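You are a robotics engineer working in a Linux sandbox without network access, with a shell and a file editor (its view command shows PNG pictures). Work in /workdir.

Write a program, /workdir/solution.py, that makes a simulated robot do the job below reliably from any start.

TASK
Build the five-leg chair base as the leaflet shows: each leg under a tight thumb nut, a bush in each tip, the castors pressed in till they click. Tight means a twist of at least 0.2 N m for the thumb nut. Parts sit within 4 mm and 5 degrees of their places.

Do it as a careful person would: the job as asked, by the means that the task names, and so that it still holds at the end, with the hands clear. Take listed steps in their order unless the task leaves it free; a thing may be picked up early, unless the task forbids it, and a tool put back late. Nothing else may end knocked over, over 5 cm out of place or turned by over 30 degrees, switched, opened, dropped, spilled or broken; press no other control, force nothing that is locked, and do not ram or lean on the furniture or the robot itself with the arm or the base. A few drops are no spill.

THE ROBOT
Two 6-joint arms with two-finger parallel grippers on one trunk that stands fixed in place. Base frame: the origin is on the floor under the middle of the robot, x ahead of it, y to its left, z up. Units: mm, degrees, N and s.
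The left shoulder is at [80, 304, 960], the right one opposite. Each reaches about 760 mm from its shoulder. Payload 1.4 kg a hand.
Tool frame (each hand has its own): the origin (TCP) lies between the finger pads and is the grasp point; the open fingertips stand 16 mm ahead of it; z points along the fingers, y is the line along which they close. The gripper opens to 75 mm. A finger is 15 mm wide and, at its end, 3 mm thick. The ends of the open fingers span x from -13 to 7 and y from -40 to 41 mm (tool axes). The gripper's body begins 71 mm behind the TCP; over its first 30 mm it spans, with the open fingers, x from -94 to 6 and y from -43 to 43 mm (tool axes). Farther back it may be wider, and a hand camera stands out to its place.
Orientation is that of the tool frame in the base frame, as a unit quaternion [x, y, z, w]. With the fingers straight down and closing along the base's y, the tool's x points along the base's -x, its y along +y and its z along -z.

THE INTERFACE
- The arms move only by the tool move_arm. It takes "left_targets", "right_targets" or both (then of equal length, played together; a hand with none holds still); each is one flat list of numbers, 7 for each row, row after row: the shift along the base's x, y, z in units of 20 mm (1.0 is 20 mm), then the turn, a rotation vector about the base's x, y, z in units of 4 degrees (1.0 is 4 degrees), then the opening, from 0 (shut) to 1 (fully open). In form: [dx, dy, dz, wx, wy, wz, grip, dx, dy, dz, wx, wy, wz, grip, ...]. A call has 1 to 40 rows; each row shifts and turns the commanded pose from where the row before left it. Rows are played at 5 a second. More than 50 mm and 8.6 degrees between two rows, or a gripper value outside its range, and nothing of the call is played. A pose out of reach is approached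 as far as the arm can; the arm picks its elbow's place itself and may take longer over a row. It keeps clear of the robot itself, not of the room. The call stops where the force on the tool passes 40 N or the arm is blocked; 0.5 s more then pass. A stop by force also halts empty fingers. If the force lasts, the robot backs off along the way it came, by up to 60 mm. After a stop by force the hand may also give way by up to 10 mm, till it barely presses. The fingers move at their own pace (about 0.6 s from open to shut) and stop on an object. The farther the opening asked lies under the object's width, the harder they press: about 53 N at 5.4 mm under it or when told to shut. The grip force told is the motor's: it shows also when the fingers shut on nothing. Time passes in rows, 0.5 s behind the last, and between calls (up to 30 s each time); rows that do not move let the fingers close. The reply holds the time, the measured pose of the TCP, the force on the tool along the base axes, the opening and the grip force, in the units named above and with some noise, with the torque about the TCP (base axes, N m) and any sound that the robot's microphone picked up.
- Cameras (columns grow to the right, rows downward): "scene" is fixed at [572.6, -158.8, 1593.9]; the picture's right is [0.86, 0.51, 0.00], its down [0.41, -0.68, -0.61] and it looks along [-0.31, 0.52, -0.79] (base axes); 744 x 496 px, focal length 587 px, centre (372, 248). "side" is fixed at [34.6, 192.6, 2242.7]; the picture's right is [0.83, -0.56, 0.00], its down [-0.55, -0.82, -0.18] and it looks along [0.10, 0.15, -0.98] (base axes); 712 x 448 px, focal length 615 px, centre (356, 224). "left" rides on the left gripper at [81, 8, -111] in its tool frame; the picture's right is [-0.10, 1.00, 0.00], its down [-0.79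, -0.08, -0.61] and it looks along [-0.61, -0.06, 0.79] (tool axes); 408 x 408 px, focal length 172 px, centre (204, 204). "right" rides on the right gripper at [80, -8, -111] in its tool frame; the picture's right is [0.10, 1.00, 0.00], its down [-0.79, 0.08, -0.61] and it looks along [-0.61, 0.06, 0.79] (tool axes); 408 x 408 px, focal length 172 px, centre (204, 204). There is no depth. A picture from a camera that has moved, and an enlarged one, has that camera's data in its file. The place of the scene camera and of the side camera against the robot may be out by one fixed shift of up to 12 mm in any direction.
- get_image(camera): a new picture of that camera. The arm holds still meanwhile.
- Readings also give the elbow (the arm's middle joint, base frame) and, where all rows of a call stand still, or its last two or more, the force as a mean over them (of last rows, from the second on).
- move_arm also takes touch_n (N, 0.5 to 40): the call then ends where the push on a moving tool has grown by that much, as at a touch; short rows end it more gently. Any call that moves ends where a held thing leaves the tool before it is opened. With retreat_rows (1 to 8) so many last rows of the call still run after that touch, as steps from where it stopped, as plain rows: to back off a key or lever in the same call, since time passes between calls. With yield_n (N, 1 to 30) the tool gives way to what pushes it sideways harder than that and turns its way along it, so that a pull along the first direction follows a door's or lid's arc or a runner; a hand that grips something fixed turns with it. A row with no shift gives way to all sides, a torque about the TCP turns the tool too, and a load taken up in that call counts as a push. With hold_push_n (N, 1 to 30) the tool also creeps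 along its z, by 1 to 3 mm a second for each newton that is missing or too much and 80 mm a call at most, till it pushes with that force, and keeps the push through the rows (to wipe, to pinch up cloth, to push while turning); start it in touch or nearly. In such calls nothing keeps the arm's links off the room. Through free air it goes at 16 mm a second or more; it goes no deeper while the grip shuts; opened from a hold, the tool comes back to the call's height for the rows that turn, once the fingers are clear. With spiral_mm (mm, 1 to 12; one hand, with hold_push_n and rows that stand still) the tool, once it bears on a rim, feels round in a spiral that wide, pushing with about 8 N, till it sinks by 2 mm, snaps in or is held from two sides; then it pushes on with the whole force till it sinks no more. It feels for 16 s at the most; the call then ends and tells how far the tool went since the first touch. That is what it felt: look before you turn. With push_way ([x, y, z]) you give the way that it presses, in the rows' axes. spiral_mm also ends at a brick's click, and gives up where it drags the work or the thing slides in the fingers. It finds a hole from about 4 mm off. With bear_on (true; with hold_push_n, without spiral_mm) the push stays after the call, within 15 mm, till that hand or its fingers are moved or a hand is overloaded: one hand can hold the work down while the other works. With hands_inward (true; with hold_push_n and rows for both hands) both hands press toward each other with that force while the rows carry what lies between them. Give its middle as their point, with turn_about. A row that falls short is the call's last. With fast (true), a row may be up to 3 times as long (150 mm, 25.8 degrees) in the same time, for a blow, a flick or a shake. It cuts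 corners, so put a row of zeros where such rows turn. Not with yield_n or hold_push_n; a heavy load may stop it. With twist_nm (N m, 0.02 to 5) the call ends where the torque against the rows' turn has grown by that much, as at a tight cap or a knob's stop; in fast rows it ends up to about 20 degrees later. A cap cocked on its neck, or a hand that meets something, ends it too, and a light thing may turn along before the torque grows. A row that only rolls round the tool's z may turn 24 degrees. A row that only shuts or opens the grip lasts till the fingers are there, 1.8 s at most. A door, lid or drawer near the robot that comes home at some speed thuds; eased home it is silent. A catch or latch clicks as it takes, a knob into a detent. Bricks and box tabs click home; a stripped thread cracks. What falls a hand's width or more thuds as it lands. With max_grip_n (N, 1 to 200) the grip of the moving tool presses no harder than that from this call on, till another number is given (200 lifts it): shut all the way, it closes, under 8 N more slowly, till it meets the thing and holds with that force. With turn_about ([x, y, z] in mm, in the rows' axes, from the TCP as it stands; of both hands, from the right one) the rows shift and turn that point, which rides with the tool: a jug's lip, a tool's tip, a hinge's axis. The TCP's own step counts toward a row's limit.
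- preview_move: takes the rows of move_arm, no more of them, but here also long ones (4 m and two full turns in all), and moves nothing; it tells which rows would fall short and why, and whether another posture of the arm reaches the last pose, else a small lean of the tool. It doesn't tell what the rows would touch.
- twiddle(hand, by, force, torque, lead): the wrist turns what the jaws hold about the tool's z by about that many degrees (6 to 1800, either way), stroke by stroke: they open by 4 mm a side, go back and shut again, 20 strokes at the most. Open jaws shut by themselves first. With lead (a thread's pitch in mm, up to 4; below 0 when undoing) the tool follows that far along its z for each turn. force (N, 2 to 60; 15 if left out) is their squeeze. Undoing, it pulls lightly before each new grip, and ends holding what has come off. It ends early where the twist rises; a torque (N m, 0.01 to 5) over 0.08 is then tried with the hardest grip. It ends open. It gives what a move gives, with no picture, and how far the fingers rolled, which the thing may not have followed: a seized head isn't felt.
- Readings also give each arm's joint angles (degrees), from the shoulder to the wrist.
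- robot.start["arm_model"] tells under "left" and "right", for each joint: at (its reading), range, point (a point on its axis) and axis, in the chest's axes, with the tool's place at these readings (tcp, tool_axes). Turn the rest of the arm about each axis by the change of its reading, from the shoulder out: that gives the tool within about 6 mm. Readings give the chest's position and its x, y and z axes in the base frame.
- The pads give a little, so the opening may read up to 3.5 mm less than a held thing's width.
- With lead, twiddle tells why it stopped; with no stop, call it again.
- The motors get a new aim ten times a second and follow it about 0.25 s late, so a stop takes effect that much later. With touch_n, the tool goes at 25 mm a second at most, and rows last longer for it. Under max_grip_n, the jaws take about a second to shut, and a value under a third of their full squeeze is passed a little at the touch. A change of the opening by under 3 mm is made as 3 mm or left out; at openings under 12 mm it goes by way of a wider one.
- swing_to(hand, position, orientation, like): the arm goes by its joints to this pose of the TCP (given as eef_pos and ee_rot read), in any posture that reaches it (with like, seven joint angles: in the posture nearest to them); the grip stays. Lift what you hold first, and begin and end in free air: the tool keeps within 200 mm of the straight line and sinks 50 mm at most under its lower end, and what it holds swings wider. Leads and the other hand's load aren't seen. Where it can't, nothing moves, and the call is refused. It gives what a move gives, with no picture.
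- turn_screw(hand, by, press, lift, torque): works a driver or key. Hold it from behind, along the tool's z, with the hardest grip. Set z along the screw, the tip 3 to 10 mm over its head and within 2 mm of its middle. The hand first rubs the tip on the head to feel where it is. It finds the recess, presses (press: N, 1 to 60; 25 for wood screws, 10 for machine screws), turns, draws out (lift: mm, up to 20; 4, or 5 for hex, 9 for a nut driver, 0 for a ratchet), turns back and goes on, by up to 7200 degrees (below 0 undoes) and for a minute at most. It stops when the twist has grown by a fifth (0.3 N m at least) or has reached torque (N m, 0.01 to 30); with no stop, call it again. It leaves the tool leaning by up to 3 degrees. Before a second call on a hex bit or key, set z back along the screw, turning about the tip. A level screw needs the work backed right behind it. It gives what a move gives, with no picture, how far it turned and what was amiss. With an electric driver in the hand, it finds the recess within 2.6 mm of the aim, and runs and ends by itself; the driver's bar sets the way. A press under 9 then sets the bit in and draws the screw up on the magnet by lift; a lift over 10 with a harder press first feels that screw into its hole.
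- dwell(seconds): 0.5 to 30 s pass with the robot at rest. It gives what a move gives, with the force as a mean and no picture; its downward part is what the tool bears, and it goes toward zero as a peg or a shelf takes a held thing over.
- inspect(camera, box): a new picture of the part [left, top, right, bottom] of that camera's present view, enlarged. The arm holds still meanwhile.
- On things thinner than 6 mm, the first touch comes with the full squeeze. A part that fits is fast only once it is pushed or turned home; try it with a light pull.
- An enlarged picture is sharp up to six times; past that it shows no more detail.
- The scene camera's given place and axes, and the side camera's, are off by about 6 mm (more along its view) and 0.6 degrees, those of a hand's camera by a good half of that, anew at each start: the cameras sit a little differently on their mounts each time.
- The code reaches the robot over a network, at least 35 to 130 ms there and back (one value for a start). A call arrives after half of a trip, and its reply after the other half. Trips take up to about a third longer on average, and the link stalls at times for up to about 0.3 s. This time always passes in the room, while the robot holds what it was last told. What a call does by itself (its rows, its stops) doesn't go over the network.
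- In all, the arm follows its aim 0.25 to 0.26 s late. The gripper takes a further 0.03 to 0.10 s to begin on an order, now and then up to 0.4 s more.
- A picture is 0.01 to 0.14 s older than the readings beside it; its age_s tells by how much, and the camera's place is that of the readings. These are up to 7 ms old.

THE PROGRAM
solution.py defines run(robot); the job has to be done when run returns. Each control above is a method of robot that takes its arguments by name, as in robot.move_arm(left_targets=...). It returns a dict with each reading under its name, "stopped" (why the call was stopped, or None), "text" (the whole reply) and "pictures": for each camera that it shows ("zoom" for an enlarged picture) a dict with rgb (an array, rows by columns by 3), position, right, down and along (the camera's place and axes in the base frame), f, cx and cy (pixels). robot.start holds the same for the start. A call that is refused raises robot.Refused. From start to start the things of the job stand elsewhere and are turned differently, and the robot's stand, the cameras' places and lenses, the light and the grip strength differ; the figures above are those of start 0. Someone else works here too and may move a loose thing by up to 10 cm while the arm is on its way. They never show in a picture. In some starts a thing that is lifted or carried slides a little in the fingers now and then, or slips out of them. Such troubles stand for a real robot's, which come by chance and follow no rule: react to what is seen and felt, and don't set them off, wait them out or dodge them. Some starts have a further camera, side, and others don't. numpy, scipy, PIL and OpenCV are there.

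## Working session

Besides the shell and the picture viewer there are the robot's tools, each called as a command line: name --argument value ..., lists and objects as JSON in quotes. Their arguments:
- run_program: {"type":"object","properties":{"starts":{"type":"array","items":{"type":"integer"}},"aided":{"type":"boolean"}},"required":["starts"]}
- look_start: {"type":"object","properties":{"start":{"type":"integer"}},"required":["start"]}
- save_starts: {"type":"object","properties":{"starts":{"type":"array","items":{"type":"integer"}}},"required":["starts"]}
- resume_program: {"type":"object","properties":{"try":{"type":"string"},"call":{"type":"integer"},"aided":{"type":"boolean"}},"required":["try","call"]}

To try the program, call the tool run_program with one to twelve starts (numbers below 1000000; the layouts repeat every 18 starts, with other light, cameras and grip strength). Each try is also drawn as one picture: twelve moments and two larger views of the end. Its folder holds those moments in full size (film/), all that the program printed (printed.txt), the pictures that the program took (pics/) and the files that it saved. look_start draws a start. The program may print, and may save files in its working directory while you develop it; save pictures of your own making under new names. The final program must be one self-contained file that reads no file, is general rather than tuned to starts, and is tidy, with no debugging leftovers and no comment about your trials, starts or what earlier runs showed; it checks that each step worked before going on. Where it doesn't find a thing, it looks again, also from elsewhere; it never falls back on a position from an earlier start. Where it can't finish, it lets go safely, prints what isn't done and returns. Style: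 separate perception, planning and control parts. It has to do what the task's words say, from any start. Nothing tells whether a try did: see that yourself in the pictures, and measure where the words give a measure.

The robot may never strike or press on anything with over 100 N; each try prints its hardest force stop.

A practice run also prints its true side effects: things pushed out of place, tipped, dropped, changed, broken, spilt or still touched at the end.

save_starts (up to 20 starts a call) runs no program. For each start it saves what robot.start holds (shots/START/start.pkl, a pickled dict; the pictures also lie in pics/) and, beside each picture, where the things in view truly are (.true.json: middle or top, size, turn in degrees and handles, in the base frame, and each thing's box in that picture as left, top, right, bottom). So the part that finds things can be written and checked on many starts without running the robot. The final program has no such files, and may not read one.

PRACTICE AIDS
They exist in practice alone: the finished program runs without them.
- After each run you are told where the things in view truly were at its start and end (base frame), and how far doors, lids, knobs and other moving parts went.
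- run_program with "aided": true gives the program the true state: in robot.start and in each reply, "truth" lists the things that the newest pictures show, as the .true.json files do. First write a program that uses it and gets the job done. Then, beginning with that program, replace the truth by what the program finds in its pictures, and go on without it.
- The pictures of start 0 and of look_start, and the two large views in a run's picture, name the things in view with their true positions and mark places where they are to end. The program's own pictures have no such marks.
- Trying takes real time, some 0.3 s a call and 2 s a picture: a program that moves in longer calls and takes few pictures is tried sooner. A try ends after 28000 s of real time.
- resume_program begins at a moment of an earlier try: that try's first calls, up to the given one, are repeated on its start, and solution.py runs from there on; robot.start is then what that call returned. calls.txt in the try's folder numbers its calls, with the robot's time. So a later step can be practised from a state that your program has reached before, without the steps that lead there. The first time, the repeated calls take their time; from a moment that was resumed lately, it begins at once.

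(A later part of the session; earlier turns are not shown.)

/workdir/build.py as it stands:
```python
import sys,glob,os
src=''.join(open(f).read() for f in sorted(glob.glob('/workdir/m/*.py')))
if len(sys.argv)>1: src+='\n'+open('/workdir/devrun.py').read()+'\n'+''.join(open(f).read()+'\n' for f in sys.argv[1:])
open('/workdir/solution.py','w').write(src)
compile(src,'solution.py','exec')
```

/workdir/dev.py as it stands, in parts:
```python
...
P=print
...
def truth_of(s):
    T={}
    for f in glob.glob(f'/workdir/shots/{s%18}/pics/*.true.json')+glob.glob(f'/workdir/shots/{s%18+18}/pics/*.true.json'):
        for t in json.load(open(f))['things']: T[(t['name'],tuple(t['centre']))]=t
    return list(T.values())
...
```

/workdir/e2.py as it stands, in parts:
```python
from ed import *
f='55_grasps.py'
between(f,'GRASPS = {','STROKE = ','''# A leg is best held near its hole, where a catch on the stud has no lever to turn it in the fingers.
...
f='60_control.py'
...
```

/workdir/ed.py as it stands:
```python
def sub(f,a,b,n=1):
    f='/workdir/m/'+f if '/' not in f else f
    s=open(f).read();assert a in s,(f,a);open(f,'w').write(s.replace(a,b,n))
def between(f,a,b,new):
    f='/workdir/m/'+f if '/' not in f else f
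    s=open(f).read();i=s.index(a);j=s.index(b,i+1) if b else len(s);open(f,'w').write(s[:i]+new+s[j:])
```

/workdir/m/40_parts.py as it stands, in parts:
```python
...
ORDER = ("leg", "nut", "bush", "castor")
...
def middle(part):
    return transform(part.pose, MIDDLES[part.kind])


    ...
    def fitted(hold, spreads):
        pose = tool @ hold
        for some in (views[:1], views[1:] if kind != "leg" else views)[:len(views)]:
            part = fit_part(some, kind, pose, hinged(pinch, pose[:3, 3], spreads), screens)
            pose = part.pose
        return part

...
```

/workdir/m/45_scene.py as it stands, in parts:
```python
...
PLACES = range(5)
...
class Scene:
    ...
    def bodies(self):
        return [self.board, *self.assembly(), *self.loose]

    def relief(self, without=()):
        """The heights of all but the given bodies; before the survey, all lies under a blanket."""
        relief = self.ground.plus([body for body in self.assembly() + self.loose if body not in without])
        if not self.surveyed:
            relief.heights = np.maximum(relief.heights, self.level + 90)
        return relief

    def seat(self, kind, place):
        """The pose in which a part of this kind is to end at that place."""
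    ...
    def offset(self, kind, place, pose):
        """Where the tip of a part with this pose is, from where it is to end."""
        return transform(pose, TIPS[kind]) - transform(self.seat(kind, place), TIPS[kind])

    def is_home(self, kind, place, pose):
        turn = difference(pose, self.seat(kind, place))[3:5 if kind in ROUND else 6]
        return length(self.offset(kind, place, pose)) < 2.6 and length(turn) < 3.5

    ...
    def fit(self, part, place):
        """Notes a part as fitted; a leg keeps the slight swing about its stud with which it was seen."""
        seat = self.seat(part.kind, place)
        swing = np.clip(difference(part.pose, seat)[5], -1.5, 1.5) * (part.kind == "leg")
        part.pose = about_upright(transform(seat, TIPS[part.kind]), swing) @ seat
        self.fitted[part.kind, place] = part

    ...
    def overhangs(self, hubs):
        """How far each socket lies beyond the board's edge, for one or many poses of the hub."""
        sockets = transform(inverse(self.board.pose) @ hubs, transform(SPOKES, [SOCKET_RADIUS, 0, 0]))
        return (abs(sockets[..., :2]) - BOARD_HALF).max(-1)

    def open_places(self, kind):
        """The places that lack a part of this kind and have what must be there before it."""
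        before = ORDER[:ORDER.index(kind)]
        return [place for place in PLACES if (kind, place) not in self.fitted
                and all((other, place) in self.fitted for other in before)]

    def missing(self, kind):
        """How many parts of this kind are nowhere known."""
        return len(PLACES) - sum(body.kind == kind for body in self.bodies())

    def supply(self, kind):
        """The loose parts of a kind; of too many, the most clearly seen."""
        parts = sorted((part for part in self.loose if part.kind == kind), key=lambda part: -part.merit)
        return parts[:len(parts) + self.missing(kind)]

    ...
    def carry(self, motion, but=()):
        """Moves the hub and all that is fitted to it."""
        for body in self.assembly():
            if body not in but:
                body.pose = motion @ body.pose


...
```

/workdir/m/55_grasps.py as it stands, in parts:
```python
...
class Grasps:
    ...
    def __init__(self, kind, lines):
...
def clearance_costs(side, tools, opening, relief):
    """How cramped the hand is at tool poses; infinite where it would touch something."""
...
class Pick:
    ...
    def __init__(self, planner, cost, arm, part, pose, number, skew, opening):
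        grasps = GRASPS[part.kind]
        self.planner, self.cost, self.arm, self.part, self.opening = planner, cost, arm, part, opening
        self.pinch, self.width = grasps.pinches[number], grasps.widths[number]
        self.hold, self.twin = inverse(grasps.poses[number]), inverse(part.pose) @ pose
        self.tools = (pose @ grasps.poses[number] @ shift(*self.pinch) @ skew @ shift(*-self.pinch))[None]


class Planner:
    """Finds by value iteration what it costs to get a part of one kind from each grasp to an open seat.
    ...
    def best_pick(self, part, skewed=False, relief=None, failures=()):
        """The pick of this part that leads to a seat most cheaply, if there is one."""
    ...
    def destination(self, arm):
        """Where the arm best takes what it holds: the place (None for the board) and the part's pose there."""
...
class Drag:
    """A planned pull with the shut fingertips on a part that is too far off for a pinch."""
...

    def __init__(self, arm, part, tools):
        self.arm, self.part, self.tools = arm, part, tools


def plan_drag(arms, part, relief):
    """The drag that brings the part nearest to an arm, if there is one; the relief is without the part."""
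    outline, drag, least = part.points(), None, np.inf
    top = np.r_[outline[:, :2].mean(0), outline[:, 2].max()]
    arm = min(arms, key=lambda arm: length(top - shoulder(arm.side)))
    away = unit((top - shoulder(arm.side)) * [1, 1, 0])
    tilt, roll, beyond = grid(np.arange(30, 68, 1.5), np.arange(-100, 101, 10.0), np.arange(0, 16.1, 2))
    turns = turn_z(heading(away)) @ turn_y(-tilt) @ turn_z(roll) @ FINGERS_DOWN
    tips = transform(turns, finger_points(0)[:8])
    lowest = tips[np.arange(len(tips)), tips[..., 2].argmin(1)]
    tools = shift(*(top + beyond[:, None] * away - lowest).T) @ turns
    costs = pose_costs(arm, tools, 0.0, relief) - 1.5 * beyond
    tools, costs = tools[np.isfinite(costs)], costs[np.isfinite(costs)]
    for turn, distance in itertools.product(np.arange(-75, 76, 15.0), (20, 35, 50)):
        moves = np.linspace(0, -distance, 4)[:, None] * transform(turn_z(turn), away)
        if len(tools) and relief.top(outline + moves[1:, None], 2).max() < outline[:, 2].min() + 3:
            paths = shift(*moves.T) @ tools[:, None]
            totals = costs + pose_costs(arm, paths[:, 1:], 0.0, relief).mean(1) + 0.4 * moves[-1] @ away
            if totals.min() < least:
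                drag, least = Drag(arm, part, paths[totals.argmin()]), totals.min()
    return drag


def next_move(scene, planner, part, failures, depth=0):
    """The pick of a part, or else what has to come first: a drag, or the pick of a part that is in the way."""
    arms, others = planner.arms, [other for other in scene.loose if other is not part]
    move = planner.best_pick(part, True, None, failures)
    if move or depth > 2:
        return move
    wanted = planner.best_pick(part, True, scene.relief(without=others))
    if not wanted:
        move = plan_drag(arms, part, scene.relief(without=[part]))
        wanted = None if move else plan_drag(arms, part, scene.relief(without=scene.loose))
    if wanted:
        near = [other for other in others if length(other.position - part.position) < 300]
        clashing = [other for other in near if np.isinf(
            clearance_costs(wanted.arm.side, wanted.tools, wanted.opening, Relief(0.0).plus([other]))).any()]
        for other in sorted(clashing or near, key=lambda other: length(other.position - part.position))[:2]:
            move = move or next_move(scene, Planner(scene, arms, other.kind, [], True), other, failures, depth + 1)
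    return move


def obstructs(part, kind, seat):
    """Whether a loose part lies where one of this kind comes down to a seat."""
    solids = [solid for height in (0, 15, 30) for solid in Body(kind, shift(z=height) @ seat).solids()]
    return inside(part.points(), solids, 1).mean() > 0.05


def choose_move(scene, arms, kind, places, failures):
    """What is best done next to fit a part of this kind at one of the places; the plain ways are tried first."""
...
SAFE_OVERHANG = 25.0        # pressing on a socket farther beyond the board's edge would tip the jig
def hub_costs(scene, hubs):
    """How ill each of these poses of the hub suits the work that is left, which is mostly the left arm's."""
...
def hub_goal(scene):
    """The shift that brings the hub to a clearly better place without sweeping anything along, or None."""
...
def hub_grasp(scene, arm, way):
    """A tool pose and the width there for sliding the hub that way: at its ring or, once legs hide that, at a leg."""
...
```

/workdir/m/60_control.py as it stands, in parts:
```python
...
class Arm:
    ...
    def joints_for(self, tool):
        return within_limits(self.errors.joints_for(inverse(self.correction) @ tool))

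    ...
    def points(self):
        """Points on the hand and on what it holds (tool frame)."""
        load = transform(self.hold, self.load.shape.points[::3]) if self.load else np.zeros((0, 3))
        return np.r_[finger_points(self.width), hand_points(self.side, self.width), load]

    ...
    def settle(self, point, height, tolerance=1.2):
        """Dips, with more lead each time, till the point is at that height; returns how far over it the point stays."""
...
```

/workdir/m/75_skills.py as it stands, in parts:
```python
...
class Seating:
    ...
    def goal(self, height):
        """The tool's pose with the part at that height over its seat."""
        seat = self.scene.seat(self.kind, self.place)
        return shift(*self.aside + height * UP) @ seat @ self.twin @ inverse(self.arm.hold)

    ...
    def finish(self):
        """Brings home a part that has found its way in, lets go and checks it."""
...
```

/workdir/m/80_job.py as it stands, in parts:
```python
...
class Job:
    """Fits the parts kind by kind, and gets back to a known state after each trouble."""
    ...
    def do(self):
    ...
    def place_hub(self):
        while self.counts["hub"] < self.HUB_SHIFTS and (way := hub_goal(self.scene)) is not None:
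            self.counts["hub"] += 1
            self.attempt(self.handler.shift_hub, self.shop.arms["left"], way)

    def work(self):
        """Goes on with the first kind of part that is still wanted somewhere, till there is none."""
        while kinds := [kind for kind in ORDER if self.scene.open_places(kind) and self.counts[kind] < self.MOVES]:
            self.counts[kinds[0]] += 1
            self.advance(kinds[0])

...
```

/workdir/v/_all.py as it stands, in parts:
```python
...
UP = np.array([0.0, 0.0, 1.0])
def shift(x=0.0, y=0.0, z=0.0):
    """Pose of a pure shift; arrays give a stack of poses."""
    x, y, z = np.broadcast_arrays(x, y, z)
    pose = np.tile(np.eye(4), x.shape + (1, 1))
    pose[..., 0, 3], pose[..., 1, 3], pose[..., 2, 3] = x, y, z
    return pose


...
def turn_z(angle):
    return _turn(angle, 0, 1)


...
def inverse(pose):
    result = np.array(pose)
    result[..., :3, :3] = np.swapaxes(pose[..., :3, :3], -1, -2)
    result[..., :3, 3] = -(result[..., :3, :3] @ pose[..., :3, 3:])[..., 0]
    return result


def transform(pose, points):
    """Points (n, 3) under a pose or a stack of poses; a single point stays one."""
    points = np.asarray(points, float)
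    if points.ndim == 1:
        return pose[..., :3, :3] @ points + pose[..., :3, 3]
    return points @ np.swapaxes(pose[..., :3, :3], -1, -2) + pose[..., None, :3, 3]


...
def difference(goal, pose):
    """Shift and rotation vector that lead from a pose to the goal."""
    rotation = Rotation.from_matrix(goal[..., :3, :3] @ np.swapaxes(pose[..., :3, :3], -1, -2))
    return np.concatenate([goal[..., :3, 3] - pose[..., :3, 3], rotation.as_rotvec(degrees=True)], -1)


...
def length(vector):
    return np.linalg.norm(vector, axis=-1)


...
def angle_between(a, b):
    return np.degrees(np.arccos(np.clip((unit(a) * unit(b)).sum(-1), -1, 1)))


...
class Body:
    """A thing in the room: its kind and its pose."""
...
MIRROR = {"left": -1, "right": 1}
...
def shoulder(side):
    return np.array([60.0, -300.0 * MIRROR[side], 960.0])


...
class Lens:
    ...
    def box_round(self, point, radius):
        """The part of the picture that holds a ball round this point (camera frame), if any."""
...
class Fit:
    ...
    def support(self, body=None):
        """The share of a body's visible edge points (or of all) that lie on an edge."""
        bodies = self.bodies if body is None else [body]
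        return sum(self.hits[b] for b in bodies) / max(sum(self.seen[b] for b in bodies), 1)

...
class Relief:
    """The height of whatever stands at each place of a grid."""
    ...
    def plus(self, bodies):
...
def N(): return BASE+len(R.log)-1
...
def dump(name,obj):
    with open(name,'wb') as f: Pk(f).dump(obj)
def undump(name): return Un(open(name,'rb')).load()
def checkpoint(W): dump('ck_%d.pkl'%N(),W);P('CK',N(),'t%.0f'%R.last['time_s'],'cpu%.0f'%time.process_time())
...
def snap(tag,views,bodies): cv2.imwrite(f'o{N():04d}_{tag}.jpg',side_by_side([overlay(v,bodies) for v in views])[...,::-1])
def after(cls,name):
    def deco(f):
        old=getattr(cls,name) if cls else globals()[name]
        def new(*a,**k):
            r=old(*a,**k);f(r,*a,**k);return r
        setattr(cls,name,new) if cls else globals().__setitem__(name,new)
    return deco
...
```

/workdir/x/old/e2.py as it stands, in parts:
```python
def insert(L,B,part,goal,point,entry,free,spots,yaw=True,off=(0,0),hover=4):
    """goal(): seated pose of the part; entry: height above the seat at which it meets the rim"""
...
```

```bash
cd /workdir; cat > x/hooks.py <<'EOF'
_print=print
class Cap(BaseException): pass
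TROUBLES=[]
def print(*a):
    _print(*a);P('PRINT #%d'%N(),*a)
    if str(a[0]).startswith('trouble'): TROUBLES.append(a)
def f1(v): return '['+' '.join('%.1f'%x for x in np.ravel(v))+']'
def gd(arm,T):
    q=arm.errors.joints_for(T);return '%s t%.0f J5%+.0f J6%+.0f el%.0f'%(arm.side[0],angle_between(T[:3,2],-UP),q[4]-90,q[5],q[2])
def desc(p): return '%s %s t%.0f %.0f/%.2f'%(p.kind,middle(p).round().astype(int),angle_between(p.pose[:3,2],UP),p.merit,p.support)
def around(cls,name):
    def deco(f):
        old=getattr(cls,name) if cls else globals()[name]
        def new(*a,**k): return f(old,*a,**k)
        setattr(cls,name,new) if cls else globals().__setitem__(name,new)
    return deco
@around(None,'choose_move')
def _(old,scene,arms,kind,places,failures):
    checkpoint(JOB)
    if R.last['time_s']-R.start['time_s']>TMAX or len(TROUBLES)>=TRMAX: raise Cap()
    m=old(scene,arms,kind,places,failures)
    P('MOVE',type(m).__name__,*([desc(m.part),'c%.0f'%getattr(m,'cost',0),gd(m.arm,m.tools[0]),'op%.0f'%m.opening] if m else []));return m
@after(Workshop,'survey')
def _(r,W,c,*a,**k):
    S=W.scene;P('survey #%d'%N(),len(c),'missing',[S.missing(k) for k in ORDER],'weak',[desc(p) for p in S.loose if p.support<.68])
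    if HARD and not hasattr(S,'skip'):
        S.skip=[]
        for kind in ORDER:
            parts=S.supply(kind);pl=Planner(S,list(W.arms.values()),kind,[],False) if 0 else None
            def hard(p):
                d=min(length((middle(p)-shoulder(s))[:2]) for s in MIRROR)
                odd=0 if kind=='leg' and p.pose[2,2]>.9 else 150*(angle_between(p.pose[:3,2],UP)>(60 if kind=='castor' else 20))
                return d+odd+300*(d>640)
            S.skip+=sorted(parts,key=hard)[:max(len(parts)-len(ONLY),0)]
@around(Scene,'supply')
def _(old,S,kind):
    parts=old(S,kind)
    if sys._getframe(2).f_code.co_name!='choose_move': return parts
    return [p for p in parts if p not in getattr(S,'skip',())] or parts
@around(Workshop,'observe')
def _(old,W,arm,free=None,spots=(),screens=()):
    b={x:x.pose for x in(free or{})};t=arm.tool;views,fit=old(W,arm,free,spots,screens)
    LAST[:]=[views,'cam%s '%f1(difference(arm.tool,t))+' '.join('%s %.2f%s'%(x.kind,fit.support(x),f1(difference(x.pose,p)[[0,1,2,5]])) for x,p in b.items())]
    if not arm.load and SNAP: snap('obs',views,W.scene.bodies())
    return views,fit
LAST=[]
@around(Workshop,'recheck')
def _(old,W,arm,part):
    p=part.pose;r=old(W,arm,part);P('  recheck #%d'%N(),r,'%.2f'%part.support,f1(difference(part.pose,p)),LAST[1] if VERB else '');return r
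@around(None,'held_part')
def _(old,views,kind,tool,holds,screens):
    p=old(views,kind,tool,holds,screens)
    if SNAP: snap('held',views,[p]+screens)
    P('  held #%d %.2f'%(N(),p.support),f1(difference(inverse(tool)@p.pose,holds[0])),LAST[1] if VERB else '');return p
@around(None,'occupant')
def _(old,views,scene,kind,place):
    p=old(views,scene,kind,place)
    if SNAP: snap('occ',views,[p]+scene.bodies())
    P('  occupant #%d'%N(),kind,place,'%.2f'%p.support,'home' if scene.is_home(kind,place,p.pose) else 'NOT',f1(np.r_[scene.offset(kind,place,p.pose),difference(p.pose,scene.seat(kind,place))[3:]]),LAST[1] if VERB else '');return p
@around(Arm,'lower')
def _(old,arm,tool,point): old(arm,tool,point);P('  lower #%d'%N(),f1(difference(arm.tool,tool)))
@after(Handler,'grasp')
def _(r,F,pick): P('  grasp','w%.1f/%.1f'%(pick.arm.width,pick.width),*([f1(difference(pick.arm.hold,pick.hold))] if r else['replan']))
@after(Planner,'destination')
def _(r,pl,arm,*a): P('  dest',r[0],*([r[1][:3,3].round(),'t%.0f'%angle_between(r[1][:3,2],UP),gd(arm,r[1]@inverse(arm.hold))] if r[1] is not None else []))
@after(Arm,'is_caught')
def _(r,arm): P('  caught',r)
@after(Seating,'_sink')
def _(r,F,h,force,stirs): P('  %s #%d h%.1f'%('sink' if stirs else 'peck',N(),r),f1(np.r_[F.offset()[:2],difference(F.arm.tool,F.goal(0))[3:]]),'Fz%.0f'%F.arm.force[2])
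TW=[]
@after(Screwing,'_stroke')
def _(r,F,*a): TW.append('%.2f'%F.arm.moment[2])
@around(Screwing,'_tighten')
def _(old,F):
    P('  strokes',*TW);TW.clear();n=len(R.log);s=F.arm.side
    try: old(F)
    finally: P('  tighten',*['%.2f/%.0f'%(r[s+'_moment'][2],r[s+'_joint angles'][6]) for _,_,r in R.log[n+2:] if 'left_moment' in r])
@around(Seating,'_press')
def _(old,F):
    n=len(R.log);s=F.arm.side
    try: old(F)
    finally: P('  press',f1(F.offset()),*['%.0f/%.1f'%(r[s+'_contact_force'][2],r[s+'_eef_pos'][2]) for _,_,r in R.log[n:] if 'left_moment' in r])
@around(Handler,'shift_hub')
def _(old,F,arm,way):
    n=len(R.log);h=F.scene.hub.pose;checkpoint(JOB)
    try: old(F,arm,way)
    finally: P('hub',f1(way),f1(difference(F.scene.hub.pose,h)),*['%.0f,%.0f/%.0f,%.0f'%(length(r['left_contact_force'][:2]),r['left_contact_force'][2],r['left_eef_pos'][0],r['left_eef_pos'][2]) for _,_,r in R.log[n:] if r.get('left_finger_force',0)>20])
def truths(W):
    T={}
    if 'truth' not in R.start: return
    for name,(lens,cam) in W.fixed.items():
        for k in range(5):
            box=lens.box_round(transform(inverse(cam.pose),transform(W.scene.hub.pose@turn_z(72*k),[110,0,40])),120)
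            if box:
                for t in R.inspect(camera=name,box=box)['truth']: T[t['name'],tuple(t['centre'])]=t
    dump('truth.pkl',list(T.values()))
import sys
VERB=0;RESUME=None;ONLY=None;HARD=False;TMAX=5000;TRMAX=10;SNAP=True
@around(Scene,'open_places')
def _(old,S,kind):
    if not ONLY: return old(S,kind)
    if not hasattr(S,'only'):
        order=np.argsort([-length(transform(S.hub.pose@turn_z(72*k),[188,0,0])-shoulder('left')) for k in PLACES]);S.only=[order[k] for k in ONLY]
    return [p for p in old(S,kind) if p in S.only]
def main(R):
    global JOB,BASE
    try:
        if RESUME:
            import glob
            BASE=RESUME[1];JOB=undump(glob.glob(f'/workdir/runs/{RESUME[0]}/ck_{RESUME[1]}.pkl')[0]);JOB.scene.settle()
            if not JOB.scene.fitted: JOB.place_hub()
            JOB.work()
        else:
            JOB=Job(R);JOB.do()
    except (Trouble,R.Refused) as t: print('gave up',t)
    except Cap: print('capped')
    JOB.finish();truths(JOB.shop)
EOF
cat > t10.py <<'EOF'
from dev import *
import time
def gd(arm,T):
    q=arm.errors.joints_for(T);return '%s t%.0f J5%+.0f J6%+.0f el%.0f'%(arm.side[0],angle_between(T[:3,2],-UP),q[4]-90,q[5],q[2])
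def hubs(S,arms):
    for _ in range(3):
        m=hub_goal(S)
        if m is None: return
        try: t=gd(arms[0],hub_grasp(S,arms[0],m)[0])
        except Trouble as e: t=str(e)
        S.carry(shift(*m));print('HUB',m[:2],t,'over',S.overhangs(S.hub.pose).round(),'cost %.0f'%hub_costs(S,S.hub.pose[None])[0],end=' ')
for s in map(int,sys.argv[1:]):
    W=undump(f'v/world{s}.pkl');S=W.scene;S.fast=set();S.settle();arms=list(W.arms.values());t=time.time()
    S.loose=[p for k in ORDER for p in S.supply(k)]
    print('==',s,end=' ');hubs(S,arms)
    for kind in ORDER:
        for n in range(22):
            places=S.open_places(kind)
            if not places: break
            if not S.supply(kind):
                for pl_ in S.open_places(kind): S.fitted[kind,pl_]=Body(kind,S.seat(kind,pl_));print('fake',kind,end=' ')
                break
            if kind=='castor':
                places=[p for p in places if S.overhangs(S.hub.pose)[p]<SAFE_OVERHANG]
                if not places: hubs(S,arms)
            p=choose_move(S,arms,kind,places or S.open_places(kind),[])
            if not p:
                print('\n  STUCK',[(kind,middle(q).round()) for q in S.supply(kind)]);S.loose=[q for q in S.loose if q.kind!=kind];continue
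            a=p.arm
            if isinstance(p,Drag):
                w=p.tools[-1,:3,3]-p.tools[0,:3,3];print('\n  DRAG',p.part.kind,middle(p.part)[:2].round(),w[:2].round(),gd(a,p.tools[0]),end=' ');p.part.pose=shift(*w)@p.part.pose;continue
            txt='\n  %s%s %s c%.0f %s'%('ASIDE ' if not p.planner.places else '',p.part.kind,middle(p.part)[:2].round(),p.cost,gd(a,p.tools[0]))
            if kind=='leg': txt+=' x%.0f'%inverse(p.hold)[0,3]
            a.hold=p.hold;a.width=p.width;a.load=p.part;S.loose.remove(p.part);p.planner.relief=S.relief()
            place,pose=p.planner.destination(a);p.part.pose=pose;a.load=None
            if os.environ.get('V') or not p.planner.places or p.cost>45 or(kind=='leg' and place is not None and inverse(p.hold)[0,3]>-33): print(txt,'->',place if place is not None else (middle(p.part)[:2].round().tolist(),round(angle_between(pose[:3,2],UP))),gd(a,pose@inverse(p.hold)),end=' ')
            if place is None: S.loose.append(p.part)
            else: S.fitted[p.part.kind,place]=p.part;S.fast.add((p.part.kind,place))
        print(kind,n,end='; ')
    print(' %.0fs'%(time.time()-t),flush=True)
EOF
ls v/world*; export OMP_NUM_THREADS=1; (timeout 550 python t10.py 0 1 2 3 4 5 6 7 8 > v/t10a.txt 2>&1 &) ; timeout 550 python t10.py 16 9 10 11 12 13 14 15 17 > v/t10b.txt 2>&1; sleep 5; cat v/t10a.txt v/t10b.txt
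```

```text
v/world0.pkl
v/world1.pkl
v/world10.pkl
v/world12.pkl
v/world13.pkl
v/world14.pkl
v/world16.pkl
v/world17.pkl
v/world18.pkl
v/world19.pkl
v/world2.pkl
v/world20.pkl
v/world21.pkl
v/world22.pkl
v/world23.pkl
v/world24.pkl
v/world25.pkl
v/world26.pkl
v/world27.pkl
v/world28.pkl
v/world29.pkl
v/world3.pkl
v/world30.pkl
v/world31.pkl
v/world32.pkl
v/world33.pkl
v/world34.pkl
v/world35.pkl
v/world6.pkl
v/world7.pkl
v/world8.pkl
== 0 HUB [-54. 102.] l t20 J5-8 J6-26 el135 over [-159.  -63. -193.   -7.   -6.] cost 0 leg 7; nut 6; bush 5; 
  castor [531. 251.] c49 l t7 J5-3 J6+47 el52 -> ([-85.0, 650.0], 88) l t8 J5-6 J6+103 el105 castor 8;  25s
== 16 HUB [-108.   60.] l t20 J5+1 J6-2 el65 over [-148.  -52.   78.  -51. -148.] cost 10 leg 7; nut 8; bush 7; 
  castor [ 553. -219.] c51 r t25 J5+4 J6+6 el88 -> ([517.0, -5.0], 88) r t18 J5-16 J6-60 el44 
  castor [ 493. -348.] c52 r t10 J5+3 J6+29 el90 -> ([517.0, -53.0], 88) r t8 J5-7 J6-62 el45 HUB [66.  0.] l t10 J5+6 J6+21 el131 over [ -82. -118.   12. -117.  -82.] cost 0 
  castor [ 778. -260.] c49 r t60 J5-19 J6-29 el38 -> ([445.0, -77.0], 88) r t20 J5-20 J6+71 el77 castor 14;  35s
Traceback (most recent call last):
  File "/workdir/t10.py", line 13, in <module>
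    W=undump(f'v/world{s}.pkl');S=W.scene;S.fast=set();S.settle();arms=list(W.arms.values());t=time.time()
  File "/workdir/v/_all.py", line 2850, in undump
    def undump(name): return Un(open(name,'rb')).load()
                                ~~~~^^^^^^^^^^^
FileNotFoundError: [Errno 2] No such file or directory: 'v/world9.pkl'
```

```bash
cd /workdir; export OMP_NUM_THREADS=1; timeout 550 python t10.py 27 10 29 12 13 14 33 17 22 23 6 7 8 > v/t10b.txt 2>&1;  cat v/t10a.txt v/t10b.txt
```

```text
== 0 HUB [-54. 102.] l t20 J5-8 J6-26 el135 over [-159.  -63. -193.   -7.   -6.] cost 0 leg 7; nut 6; bush 5; 
  castor [531. 251.] c49 l t7 J5-3 J6+47 el52 -> ([-85.0, 650.0], 88) l t8 J5-6 J6+103 el105 castor 8;  25s
== 1 HUB [-54.  30.] l t24 J5-5 J6-6 el97 over [ -94.  -94. -106.   24. -106.] cost 2 leg 6; nut 8; bush 6; 
  castor [ 784. -368.] c60 r t54 J5-24 J6-14 el38 -> ([326.0, -51.0], 88) r t50 J5+2 J6+4 el159 castor 12;  30s
== 2 HUB [-42.  12.] l t20 J5+4 J6+10 el94 over [ -82.  -82. -118.   12. -117.] cost 0 leg 6; nut 7; bush 6; 
  castor [ 263. -332.] c46 l t50 J5-21 J6-25 el35 -> ([329.0, 570.0], 15) l t55 J5-57 J6+92 el127 castor 12;  29s
== 3 HUB [-42.  24.] l t20 J5-4 J6-8 el94 over [ -82. -118.   12. -118.  -82.] cost 0 
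  leg [599. 526.] c47 l t50 J5+47 J6+71 el24 x23 -> ([422.0, 544.0], 0) l t50 J5+48 J6+105 el74 leg 7; nut 7; 
  DRAG bush [754. -89.] [-42. -26.] r t66 J5+5 J6-88 el32 bush 7; 
  castor [ 494. -198.] c47 l t61 J5+47 J6+39 el49 -> ([350.0, 544.0], 15) l t55 J5-56 J6+102 el123 castor 10;  27s
Traceback (most recent call last):
  File "/workdir/t10.py", line 13, in <module>
    W=undump(f'v/world{s}.pkl');S=W.scene;S.fast=set();S.settle();arms=list(W.arms.values());t=time.time()
  File "/workdir/v/_all.py", line 2850, in undump
    def undump(name): return Un(open(name,'rb')).load()
                                ~~~~^^^^^^^^^^^
FileNotFoundError: [Errno 2] No such file or directory: 'v/world4.pkl'
== 27 HUB [-42.  18.] l t20 J5+6 J6+11 el94 over [-118.  -82.  -81. -118.   12.] cost 0 
  leg [524. 548.] c11 l t0 J5+2 J6-116 el39 x-22 -> 2 l t0 J5+2 J6+34 el44 leg 6; nut 7; bush 5; 
  castor [ 679. -194.] c50 r t68 J5-64 J6-68 el36 -> ([307.0, -36.0], 15) r t35 J5-2 J6+3 el134 castor 10;  26s
== 10 HUB [-18.   6.] l t20 J5+1 J6+4 el101 over [ -58.  -58. -142.  -12. -141.] cost 0 leg 7; nut 7; 
  ASIDE castor [ 660. -136.] c4 r t33 J5-5 J6+12 el43 -> ([328.0, 3.0], 47) r t17 J5+12 J6-45 el66 
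  DRAG bush [771. -97.] [-24. -44.] r t60 J5-3 J6+88 el31 bush 8; castor 8;  33s
== 29 HUB [-42.  24.] l t20 J5+5 J6+15 el94 over [-118.   12. -117.  -82.  -82.] cost 0 leg 7; 
  ASIDE bush [ 597. -101.] c2 r t30 J5+29 J6-100 el58 -> ([317.0, -47.0], 0) r t30 J5+15 J6-25 el74 nut 9; bush 6; castor 9;  28s
== 12 HUB [-30.   6.] l t20 J5+4 J6+12 el99 over [ -70.  -70. -130.    0. -130.] cost 0 leg 7; fake nut nut 6; bush 5; 
  castor [ 689. -124.] c61 r t46 J5+15 J6+23 el66 -> ([346.0, -35.0], 90) r t30 J5+29 J6-88 el107 castor 10;  28s
== 13 HUB [-60.  42.] l t20 J5+4 J6+9 el87 over [-100.   30.  -99. -100. -100.] cost 3 leg 7; 
  DRAG nut [740. -20.] [-20.   3.] r t68 J5+2 J6-52 el31 
  DRAG nut [720. -18.] [ -7. -19.] r t52 J5+1 J6-101 el31 
  DRAG nut [713. -36.] [  2. -20.] r t51 J5+1 J6-101 el42 
  STUCK [('nut', array([715., -56., 750.]))]
fake nut nut 10; 
  bush [722. -87.] c45 r t51 J5+12 J6+11 el31 -> ([342.0, -37.0], 77) r t53 J5-5 J6-6 el152 bush 7; 
  castor [ 496. -168.] c46 l t62 J5+46 J6+32 el40 -> ([321.0, 587.0], 15) l t55 J5-56 J6+94 el121 
  castor [ 308. -298.] c50 r t3 J5-4 J6+4 el128 -> ([366.0, -37.0], 88) r t2 J5-3 J6+46 el87 HUB [18.  0.] l t20 J5+3 J6+7 el135 over [-118.   12. -117.  -82.  -82.] cost 0 
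  castor [ 745. -343.] c56 r t52 J5-7 J6-11 el55 -> ([318.0, 47.0], 88) r t50 J5+7 J6+4 el142 castor 12;  54s
== 14 HUB [-30.  12.] l t20 J5+6 J6+10 el98 over [-130.   -0. -130.  -70.  -70.] cost 0 leg 7; nut 7; 
  DRAG bush [740. -58.] [-41. -28.] r t60 J5+5 J6-87 el36 
  DRAG bush [717.   5.] [-5. 50.] l t57 J5+6 J6-70 el36 
  bush [712.  55.] c48 l t50 J5+11 J6+12 el35 -> ([365.0, 527.0], 77) l t53 J5-46 J6-60 el132 bush 8; castor 8;  28s
== 33 HUB [-60.  54.] l t20 J5+4 J6+11 el87 over [-101. -100. -100.   31.  -99.] cost 3 leg 7; 
  ASIDE castor [ 729. -163.] c13 r t43 J5-2 J6-16 el34 -> ([323.0, 48.0], 47) r t63 J5-6 J6-1 el147 
  DRAG nut [ 764. -130.] [-49. -12.] r t60 J5+6 J6-55 el37 nut 10; bush 6; HUB [18.  0.] l t20 J5+3 J6+8 el136 over [ -83.  -82. -118.   13. -117.] cost 0 
  castor [ 500. -180.] c45 r t56 J5+20 J6+15 el137 -> ([322.0, -48.0], 15) r t55 J5+43 J6-34 el66 castor 9;  39s
== 17 HUB [30.  0.] l t24 J5+1 J6+2 el132 over [-121.  -68.  -10. -195.  -43.] cost 0 leg 6; nut 7; bush 6; 
  castor [ 448. -130.] c51 r t27 J5+10 J6+21 el110 -> ([268.0, 107.0], 88) r t2 J5-0 J6-27 el50 castor 9;  26s
== 22 HUB [-36.  12.] l t20 J5-3 J6-12 el97 over [ -76.  -76. -124.    6. -123.] cost 0 
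  leg [529. 553.] c10 l t0 J5+1 J6-117 el45 x-22 -> 1 l t0 J5+1 J6+35 el46 leg 6; 
  DRAG nut [748. -24.] [-32. -13.] r t64 J5+5 J6-83 el34 
  DRAG nut [715. -37.] [ -7. -49.] r t58 J5+4 J6-53 el34 nut 9; bush 5; 
  castor [ 453. -214.] c54 r t6 J5-4 J6+58 el83 -> ([310.0, -29.0], 90) r t0 J5+2 J6-64 el102 castor 10;  30s
== 23 HUB [-48.  54.] l t20 J5-3 J6-9 el90 over [-112.  -88.  -88. -112.   18.] cost 1 leg 6; 
  DRAG nut [740. -87.] [-35.  -1.] r t54 J5+3 J6-99 el34 nut 9; bush 6; 
  castor [ 412. -304.] c47 r t50 J5+37 J6+41 el145 -> ([308.0, 3.0], 15) r t55 J5-54 J6+105 el125 castor 9;  26s
== 6 HUB [-36.  18.] l t20 J5+0 J6+5 el96 over [-123.  -77.  -76. -123.    7.] cost 0 leg 7; 
  DRAG nut [756. -37.] [-32.  14.] r t64 J5+3 J6-86 el31 
  ASIDE castor [728. -84.] c24 r t53 J5-18 J6-28 el46 -> ([373.0, 12.0], 90) r t30 J5+27 J6-71 el72 
  DRAG nut [724. -22.] [ -4. -35.] r t58 J5+3 J6-76 el35 
  DRAG nut [719. -57.] [  3. -35.] r t48 J5+2 J6-96 el36 
  ASIDE castor [ 579. -131.] c1 r t30 J5+9 J6+19 el76 -> ([325.0, 96.0], 47) r t17 J5+15 J6-67 el50 nut 12; bush 6; castor 9;  40s
== 7 HUB [-24.  12.] l t20 J5+1 J6+7 el100 over [ -64.  -64. -136.   -6. -136.] cost 0 leg 7; nut 7; 
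  DRAG bush [740. -36.] [-33. -13.] r t66 J5+3 J6-89 el30 
  ASIDE castor [ 719. -101.] c17 r t63 J5-41 J6-42 el36 -> ([360.0, 5.0], 47) r t63 J5-1 J6-1 el144 bush 8; 
  castor [ 490. -137.] c50 r t17 J5+4 J6+19 el79 -> ([312.0, 5.0], 88) r t12 J5-14 J6+82 el95 castor 9;  33s
== 8 HUB [-48.   6.] l t20 J5+5 J6+12 el93 over [-111.  -89.  -88. -112.   18.] cost 1 
  leg [543. 550.] c11 l t0 J5+0 J6-115 el34 x-22 -> 2 l t0 J5+0 J6+37 el47 leg 5; nut 8; 
  ASIDE castor [ 658. -173.] c1 r t40 J5+4 J6+10 el67 -> ([374.0, -45.0], 47) r t7 J5+0 J6-32 el77 
  ASIDE castor [ 582. -174.] c1 r t30 J5+4 J6+12 el81 -> ([326.0, 27.0], 47) r t17 J5+8 J6-45 el63 
  bush [ 736. -140.] c49 r t51 J5+11 J6+15 el33 -> ([326.0, 111.0], 77) r t53 J5-22 J6-15 el124 bush 10; castor 8;  30s
```

```bash
cd /workdir; export OMP_NUM_THREADS=1; cat > t22.py <<'EOF'
from dev import *
W=undump('v/world13.pkl');S=W.scene;S.fast=set();S.settle();arms=list(W.arms.values())
S.loose=[p for k in ORDER for p in S.supply(k)]
print(S.board.pose)
for p in S.loose:
    if middle(p)[0]>620: print(p.kind,middle(p).round(),transform(inverse(S.board.pose),middle(p)).round(),round(angle_between(p.pose[:3,2],UP)))
nut=[p for p in S.loose if p.kind=='nut' and middle(p)[0]>730][0]
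nut.pose=shift(715-middle(nut)[0],-56-middle(nut)[1])@nut.pose
for k in range(5): S.fitted['leg',k]=Body('leg',S.seat('leg',k))
S.loose=[p for p in S.loose if p.kind!='leg']
pl=Planner(S,arms,'nut',[0],True)
others=[o for o in S.loose if o is not nut]
print(pl.best_pick(nut,True),pl.best_pick(nut,True,S.relief(without=others)))
for wo in ([nut],S.loose):
    d=plan_drag(arms,nut,S.relief(without=wo));print(d and d.tools[-1,:3,3]-d.tools[0,:3,3])
for o in others:
    if length(o.position-nut.position)<120:
        m=next_move(S,Planner(S,arms,o.kind,[],True),o,[],1);print(o.kind,middle(o).round(),m)
EOF
python t22.py; python - <<'EOF'
import sys;sys.path.insert(0,'/workdir')
from dev import *
for t in truth_of(13):
    if t['centre'][0]>640: print(t['name'],t['centre'],t.get('size'))
EOF
```

```text
[[  1.     0.     0.   492.06]
 [ -0.     1.     0.   212.66]
 [  0.     0.     1.   747.78]
 [  0.     0.     0.     1.  ]]
nut [740. -20. 750.] [ 249. -232.    2.] 0
bush [657. -61. 767.] [ 166. -273.   19.] 0
bush [722. -87. 751.] [ 231. -299.    3.] 77
castor [ 745. -343.  766.] [ 256. -555.   18.] 91
castor [ 648. -168.  803.] [ 158. -380.   55.] 0
None <dev.Pick object at 0x7f2376cb1450>
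None
[  4.73 -49.78   0.  ]
bush [657. -61. 767.] <dev.Pick object at 0x7f237bf4ce90>
bush [722. -87. 751.] <dev.Pick object at 0x7f2376c91750>
castor bush [714.0, -100.0, 750.0] [24.0, 23.0, 22.0]
castor bush [656.0, -73.0, 760.0] [24.0, 23.0, 22.0]
```

```bash
cd /workdir; export OMP_NUM_THREADS=1; sed -i "s/print('\\\\n  STUCK'/dump('v\/stuck.pkl',W);print('\\\\n  STUCK'/" t10.py; grep -n STUCK t10.py; python t10.py 13 >/dev/null; cat > t22.py <<'EOF'
from dev import *
W=undump('v/stuck.pkl');S=W.scene;S.settle();arms=list(W.arms.values())
nut=S.supply('nut')[0];print(middle(nut),S.open_places('nut'))
pl=Planner(S,arms,'nut',S.open_places('nut'),True)
others=[o for o in S.loose if o is not nut]
w=pl.best_pick(nut,True,S.relief(without=others));print(pl.best_pick(nut,True),w, w and w.cost)
for wo in ([nut],S.loose):
    d=plan_drag(arms,nut,S.relief(without=wo));print(d and d.tools[-1,:3,3]-d.tools[0,:3,3])
w=w or d
for o in others:
    if length(o.position-nut.position)<300:
        m=next_move(S,Planner(S,arms,o.kind,[],True),o,[],1);print(o.kind,middle(o).round(),m,clearance_costs(w.arm.side, w.tools, w.opening, Relief(0.0).plus([o])))
print(next_move(S,pl,nut,[]))
EOF
python t22.py
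```

```text
28:                dump('v/stuck.pkl',W);print('\n  STUCK',[(kind,middle(q).round()) for q in S.supply(kind)]);S.loose=[q for q in S.loose if q.kind!=kind];continue
[715.47 -56.09 749.78] [2]
None <dev.Pick object at 0x7f20414dda90> 31.425310212409254
None
[  4.71 -49.78   0.  ]
bush [478. -97. 767.] <dev.Pick object at 0x7f204159d810> [0.]
bush [657. -61. 767.] <dev.Pick object at 0x7f204684b490> [5.5]
bush [435. -73. 767.] <dev.Pick object at 0x7f2041d3ef10> [0.]
bush [722. -87. 751.] None [inf]
castor [ 648. -168.  803.] <dev.Pick object at 0x7f204151d750> [0.]
castor [ 496. -168.  804.] <dev.Pick object at 0x7f20471fc5f0> [0.]
None
```

```bash
cd /workdir; export OMP_NUM_THREADS=1; python - <<'EOF'
from ed import *
between('55_grasps.py','    wanted = planner.best_pick(part, True, scene.relief(without=others))','def obstructs','''    wanted = planner.best_pick(part, True, scene.relief(without=others))
    drag = plan_drag(arms, part, scene.relief(without=[part]))
    if not wanted:
        wanted = plan_drag(arms, part, scene.relief(without=scene.loose))
        if drag and drag.cost < wanted.cost + 8:
            return drag
    if wanted:
        near = [other for other in others if length(other.position - part.position) < 300]
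        clashing = [other for other in near if np.isinf(
            clearance_costs(wanted.arm.side, wanted.tools, wanted.opening, Relief(0.0).plus([other]))).any()]
        for other in sorted(clashing or near, key=lambda other: length(other.position - part.position))[:2]:
            move = move or next_move(scene, Planner(scene, arms, other.kind, [], True), other, failures, depth + 1)
    return move or drag


''')
sub('55_grasps.py','''    def __init__(self, arm, part, tools):
        self.arm, self.part, self.tools = arm, part, tools''','''    def __init__(self, cost, arm, part, tools):
        self.cost, self.arm, self.part, self.tools = cost, arm, part, tools''')
sub('55_grasps.py','outline, drag, least = part.points(), None, np.inf','outline, drag = part.points(), None')
sub('55_grasps.py','''            if totals.min() < least:
                drag, least = Drag(arm, part, paths[totals.argmin()]), totals.min()''','''            if totals.min() < (drag.cost if drag else np.inf):
                drag = Drag(totals.min(), arm, part, paths[totals.argmin()])''')
EOF
cat ed.py; grep -n "def obstructs" -B3 -A3 m/55_grasps.py; (python t10.py 13 6 14 > v/t10a.txt &); python t10.py 22 7 33;  cat v/t10a.txt
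```

```text
def sub(f,a,b,n=1):
    f='/workdir/m/'+f if '/' not in f else f
    s=open(f).read();assert a in s,(f,a);open(f,'w').write(s.replace(a,b,n))
def between(f,a,b,new):
    f='/workdir/m/'+f if '/' not in f else f
    s=open(f).read();i=s.index(a);j=s.index(b,i+1) if b else len(s);open(f,'w').write(s[:i]+new+s[j:])
293-    return move or drag
294-
295-
296:def obstructs(part, kind, seat):
297-    """Whether a loose part lies where one of this kind comes down to a seat."""
298-    solids = [solid for height in (0, 15, 30) for solid in Body(kind, shift(z=height) @ seat).solids()]
299-    return inside(part.points(), solids, 1).mean() > 0.05
== 22 HUB [-36.  12.] l t20 J5-3 J6-12 el97 over [ -76.  -76. -124.    6. -123.] cost 0 
  leg [529. 553.] c10 l t0 J5+1 J6-117 el45 x-22 -> 1 l t0 J5+1 J6+35 el46 leg 6; 
  DRAG nut [748. -24.] [-32. -13.] r t64 J5+5 J6-83 el34 
  DRAG nut [715. -37.] [ -7. -49.] r t58 J5+4 J6-53 el34 nut 9; bush 5; 
  castor [ 453. -214.] c54 r t6 J5-4 J6+58 el83 -> ([310.0, -29.0], 90) r t0 J5+2 J6-64 el102 castor 10;  32s
== 7 HUB [-24.  12.] l t20 J5+1 J6+7 el100 over [ -64.  -64. -136.   -6. -136.] cost 0 leg 7; nut 7; 
  DRAG bush [740. -36.] [-33. -13.] r t66 J5+3 J6-89 el30 
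  ASIDE castor [ 719. -101.] c17 r t63 J5-41 J6-42 el36 -> ([360.0, 5.0], 47) r t63 J5-1 J6-1 el144 bush 8; 
  castor [ 490. -137.] c50 r t17 J5+4 J6+19 el79 -> ([312.0, 5.0], 88) r t12 J5-14 J6+82 el95 castor 9;  36s
== 33 HUB [-60.  54.] l t20 J5+4 J6+11 el87 over [-101. -100. -100.   31.  -99.] cost 3 leg 7; 
  ASIDE castor [ 729. -163.] c13 r t43 J5-2 J6-16 el34 -> ([323.0, 48.0], 47) r t63 J5-6 J6-1 el147 
  DRAG nut [ 764. -130.] [-49. -12.] r t60 J5+6 J6-55 el37 nut 10; bush 6; HUB [18.  0.] l t20 J5+3 J6+8 el136 over [ -83.  -82. -118.   13. -117.] cost 0 
  castor [ 500. -180.] c45 r t56 J5+20 J6+15 el137 -> ([322.0, -48.0], 15) r t55 J5+43 J6-34 el66 castor 9;  41s
== 13 HUB [-60.  42.] l t20 J5+4 J6+9 el87 over [-100.   30.  -99. -100. -100.] cost 3 leg 7; 
  ASIDE bush [657. -61.] c2 r t40 J5+3 J6+2 el46 -> ([318.0, -1.0], 0) r t40 J5+1 J6+0 el138 
  ASIDE castor [ 648. -168.] c1 r t30 J5+5 J6+8 el44 -> ([378.0, -37.0], 47) r t17 J5-13 J6+40 el66 
  DRAG nut [740. -20.] [-28. -21.] r t62 J5+3 J6-91 el32 
  ASIDE bush [722. -87.] c20 r t51 J5+12 J6+11 el31 -> ([319.0, 155.0], 77) r t53 J5-1 J6-3 el117 
  DRAG nut [712. -42.] [  6. -50.] r t50 J5+1 J6-101 el41 nut 13; bush 5; 
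  castor [ 496. -168.] c46 l t62 J5+46 J6+32 el40 -> ([321.0, 587.0], 15) l t55 J5-56 J6+94 el121 
  castor [ 308. -298.] c50 r t3 J5-4 J6+4 el128 -> ([366.0, -37.0], 88) r t2 J5-3 J6+46 el87 HUB [18.  0.] l t20 J5+3 J6+7 el135 over [-118.   12. -117.  -82.  -82.] cost 0 
  castor [ 745. -343.] c56 r t52 J5-7 J6-11 el55 -> ([318.0, 47.0], 88) r t50 J5+7 J6+4 el142 castor 12;  58s
== 6 HUB [-36.  18.] l t20 J5+0 J6+5 el96 over [-123.  -77.  -76. -123.    7.] cost 0 leg 7; 
  ASIDE castor [728. -84.] c24 r t53 J5-18 J6-28 el46 -> ([373.0, 12.0], 90) r t30 J5+27 J6-71 el72 
  DRAG nut [756. -37.] [-33. -12.] r t60 J5+3 J6-86 el30 
  DRAG nut [723. -49.] [ -3. -20.] r t56 J5+2 J6-56 el32 
  DRAG nut [720. -69.] [  4. -50.] r t46 J5+2 J6-96 el35 nut 11; bush 5; 
  castor [373.  12.] c54 l t0 J5-3 J6-45 el79 -> ([374.0, 576.0], 90) l t0 J5-2 J6-41 el81 
  castor [374. 576.] c50 l t50 J5+1 J6+2 el141 -> ([361.0, -12.0], 15) l t42 J5+37 J6-42 el58 castor 11;  44s
```

```bash
cd /workdir; echo "ONLY=(0,4);HARD=True;TMAX=2300;TRMAX=7" > x/o.py; python build.py x/hooks.py x/o.py; df -h /workdir | tail -1; du -sh runs; free -m
```

```text
/dev/vda        252G  5.0G   77G   7% /
3.3G	runs
               total        used        free      shared  buff/cache   available
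Mem:            3984         563        3311          13         350        3420
Swap:              0           0           0
```

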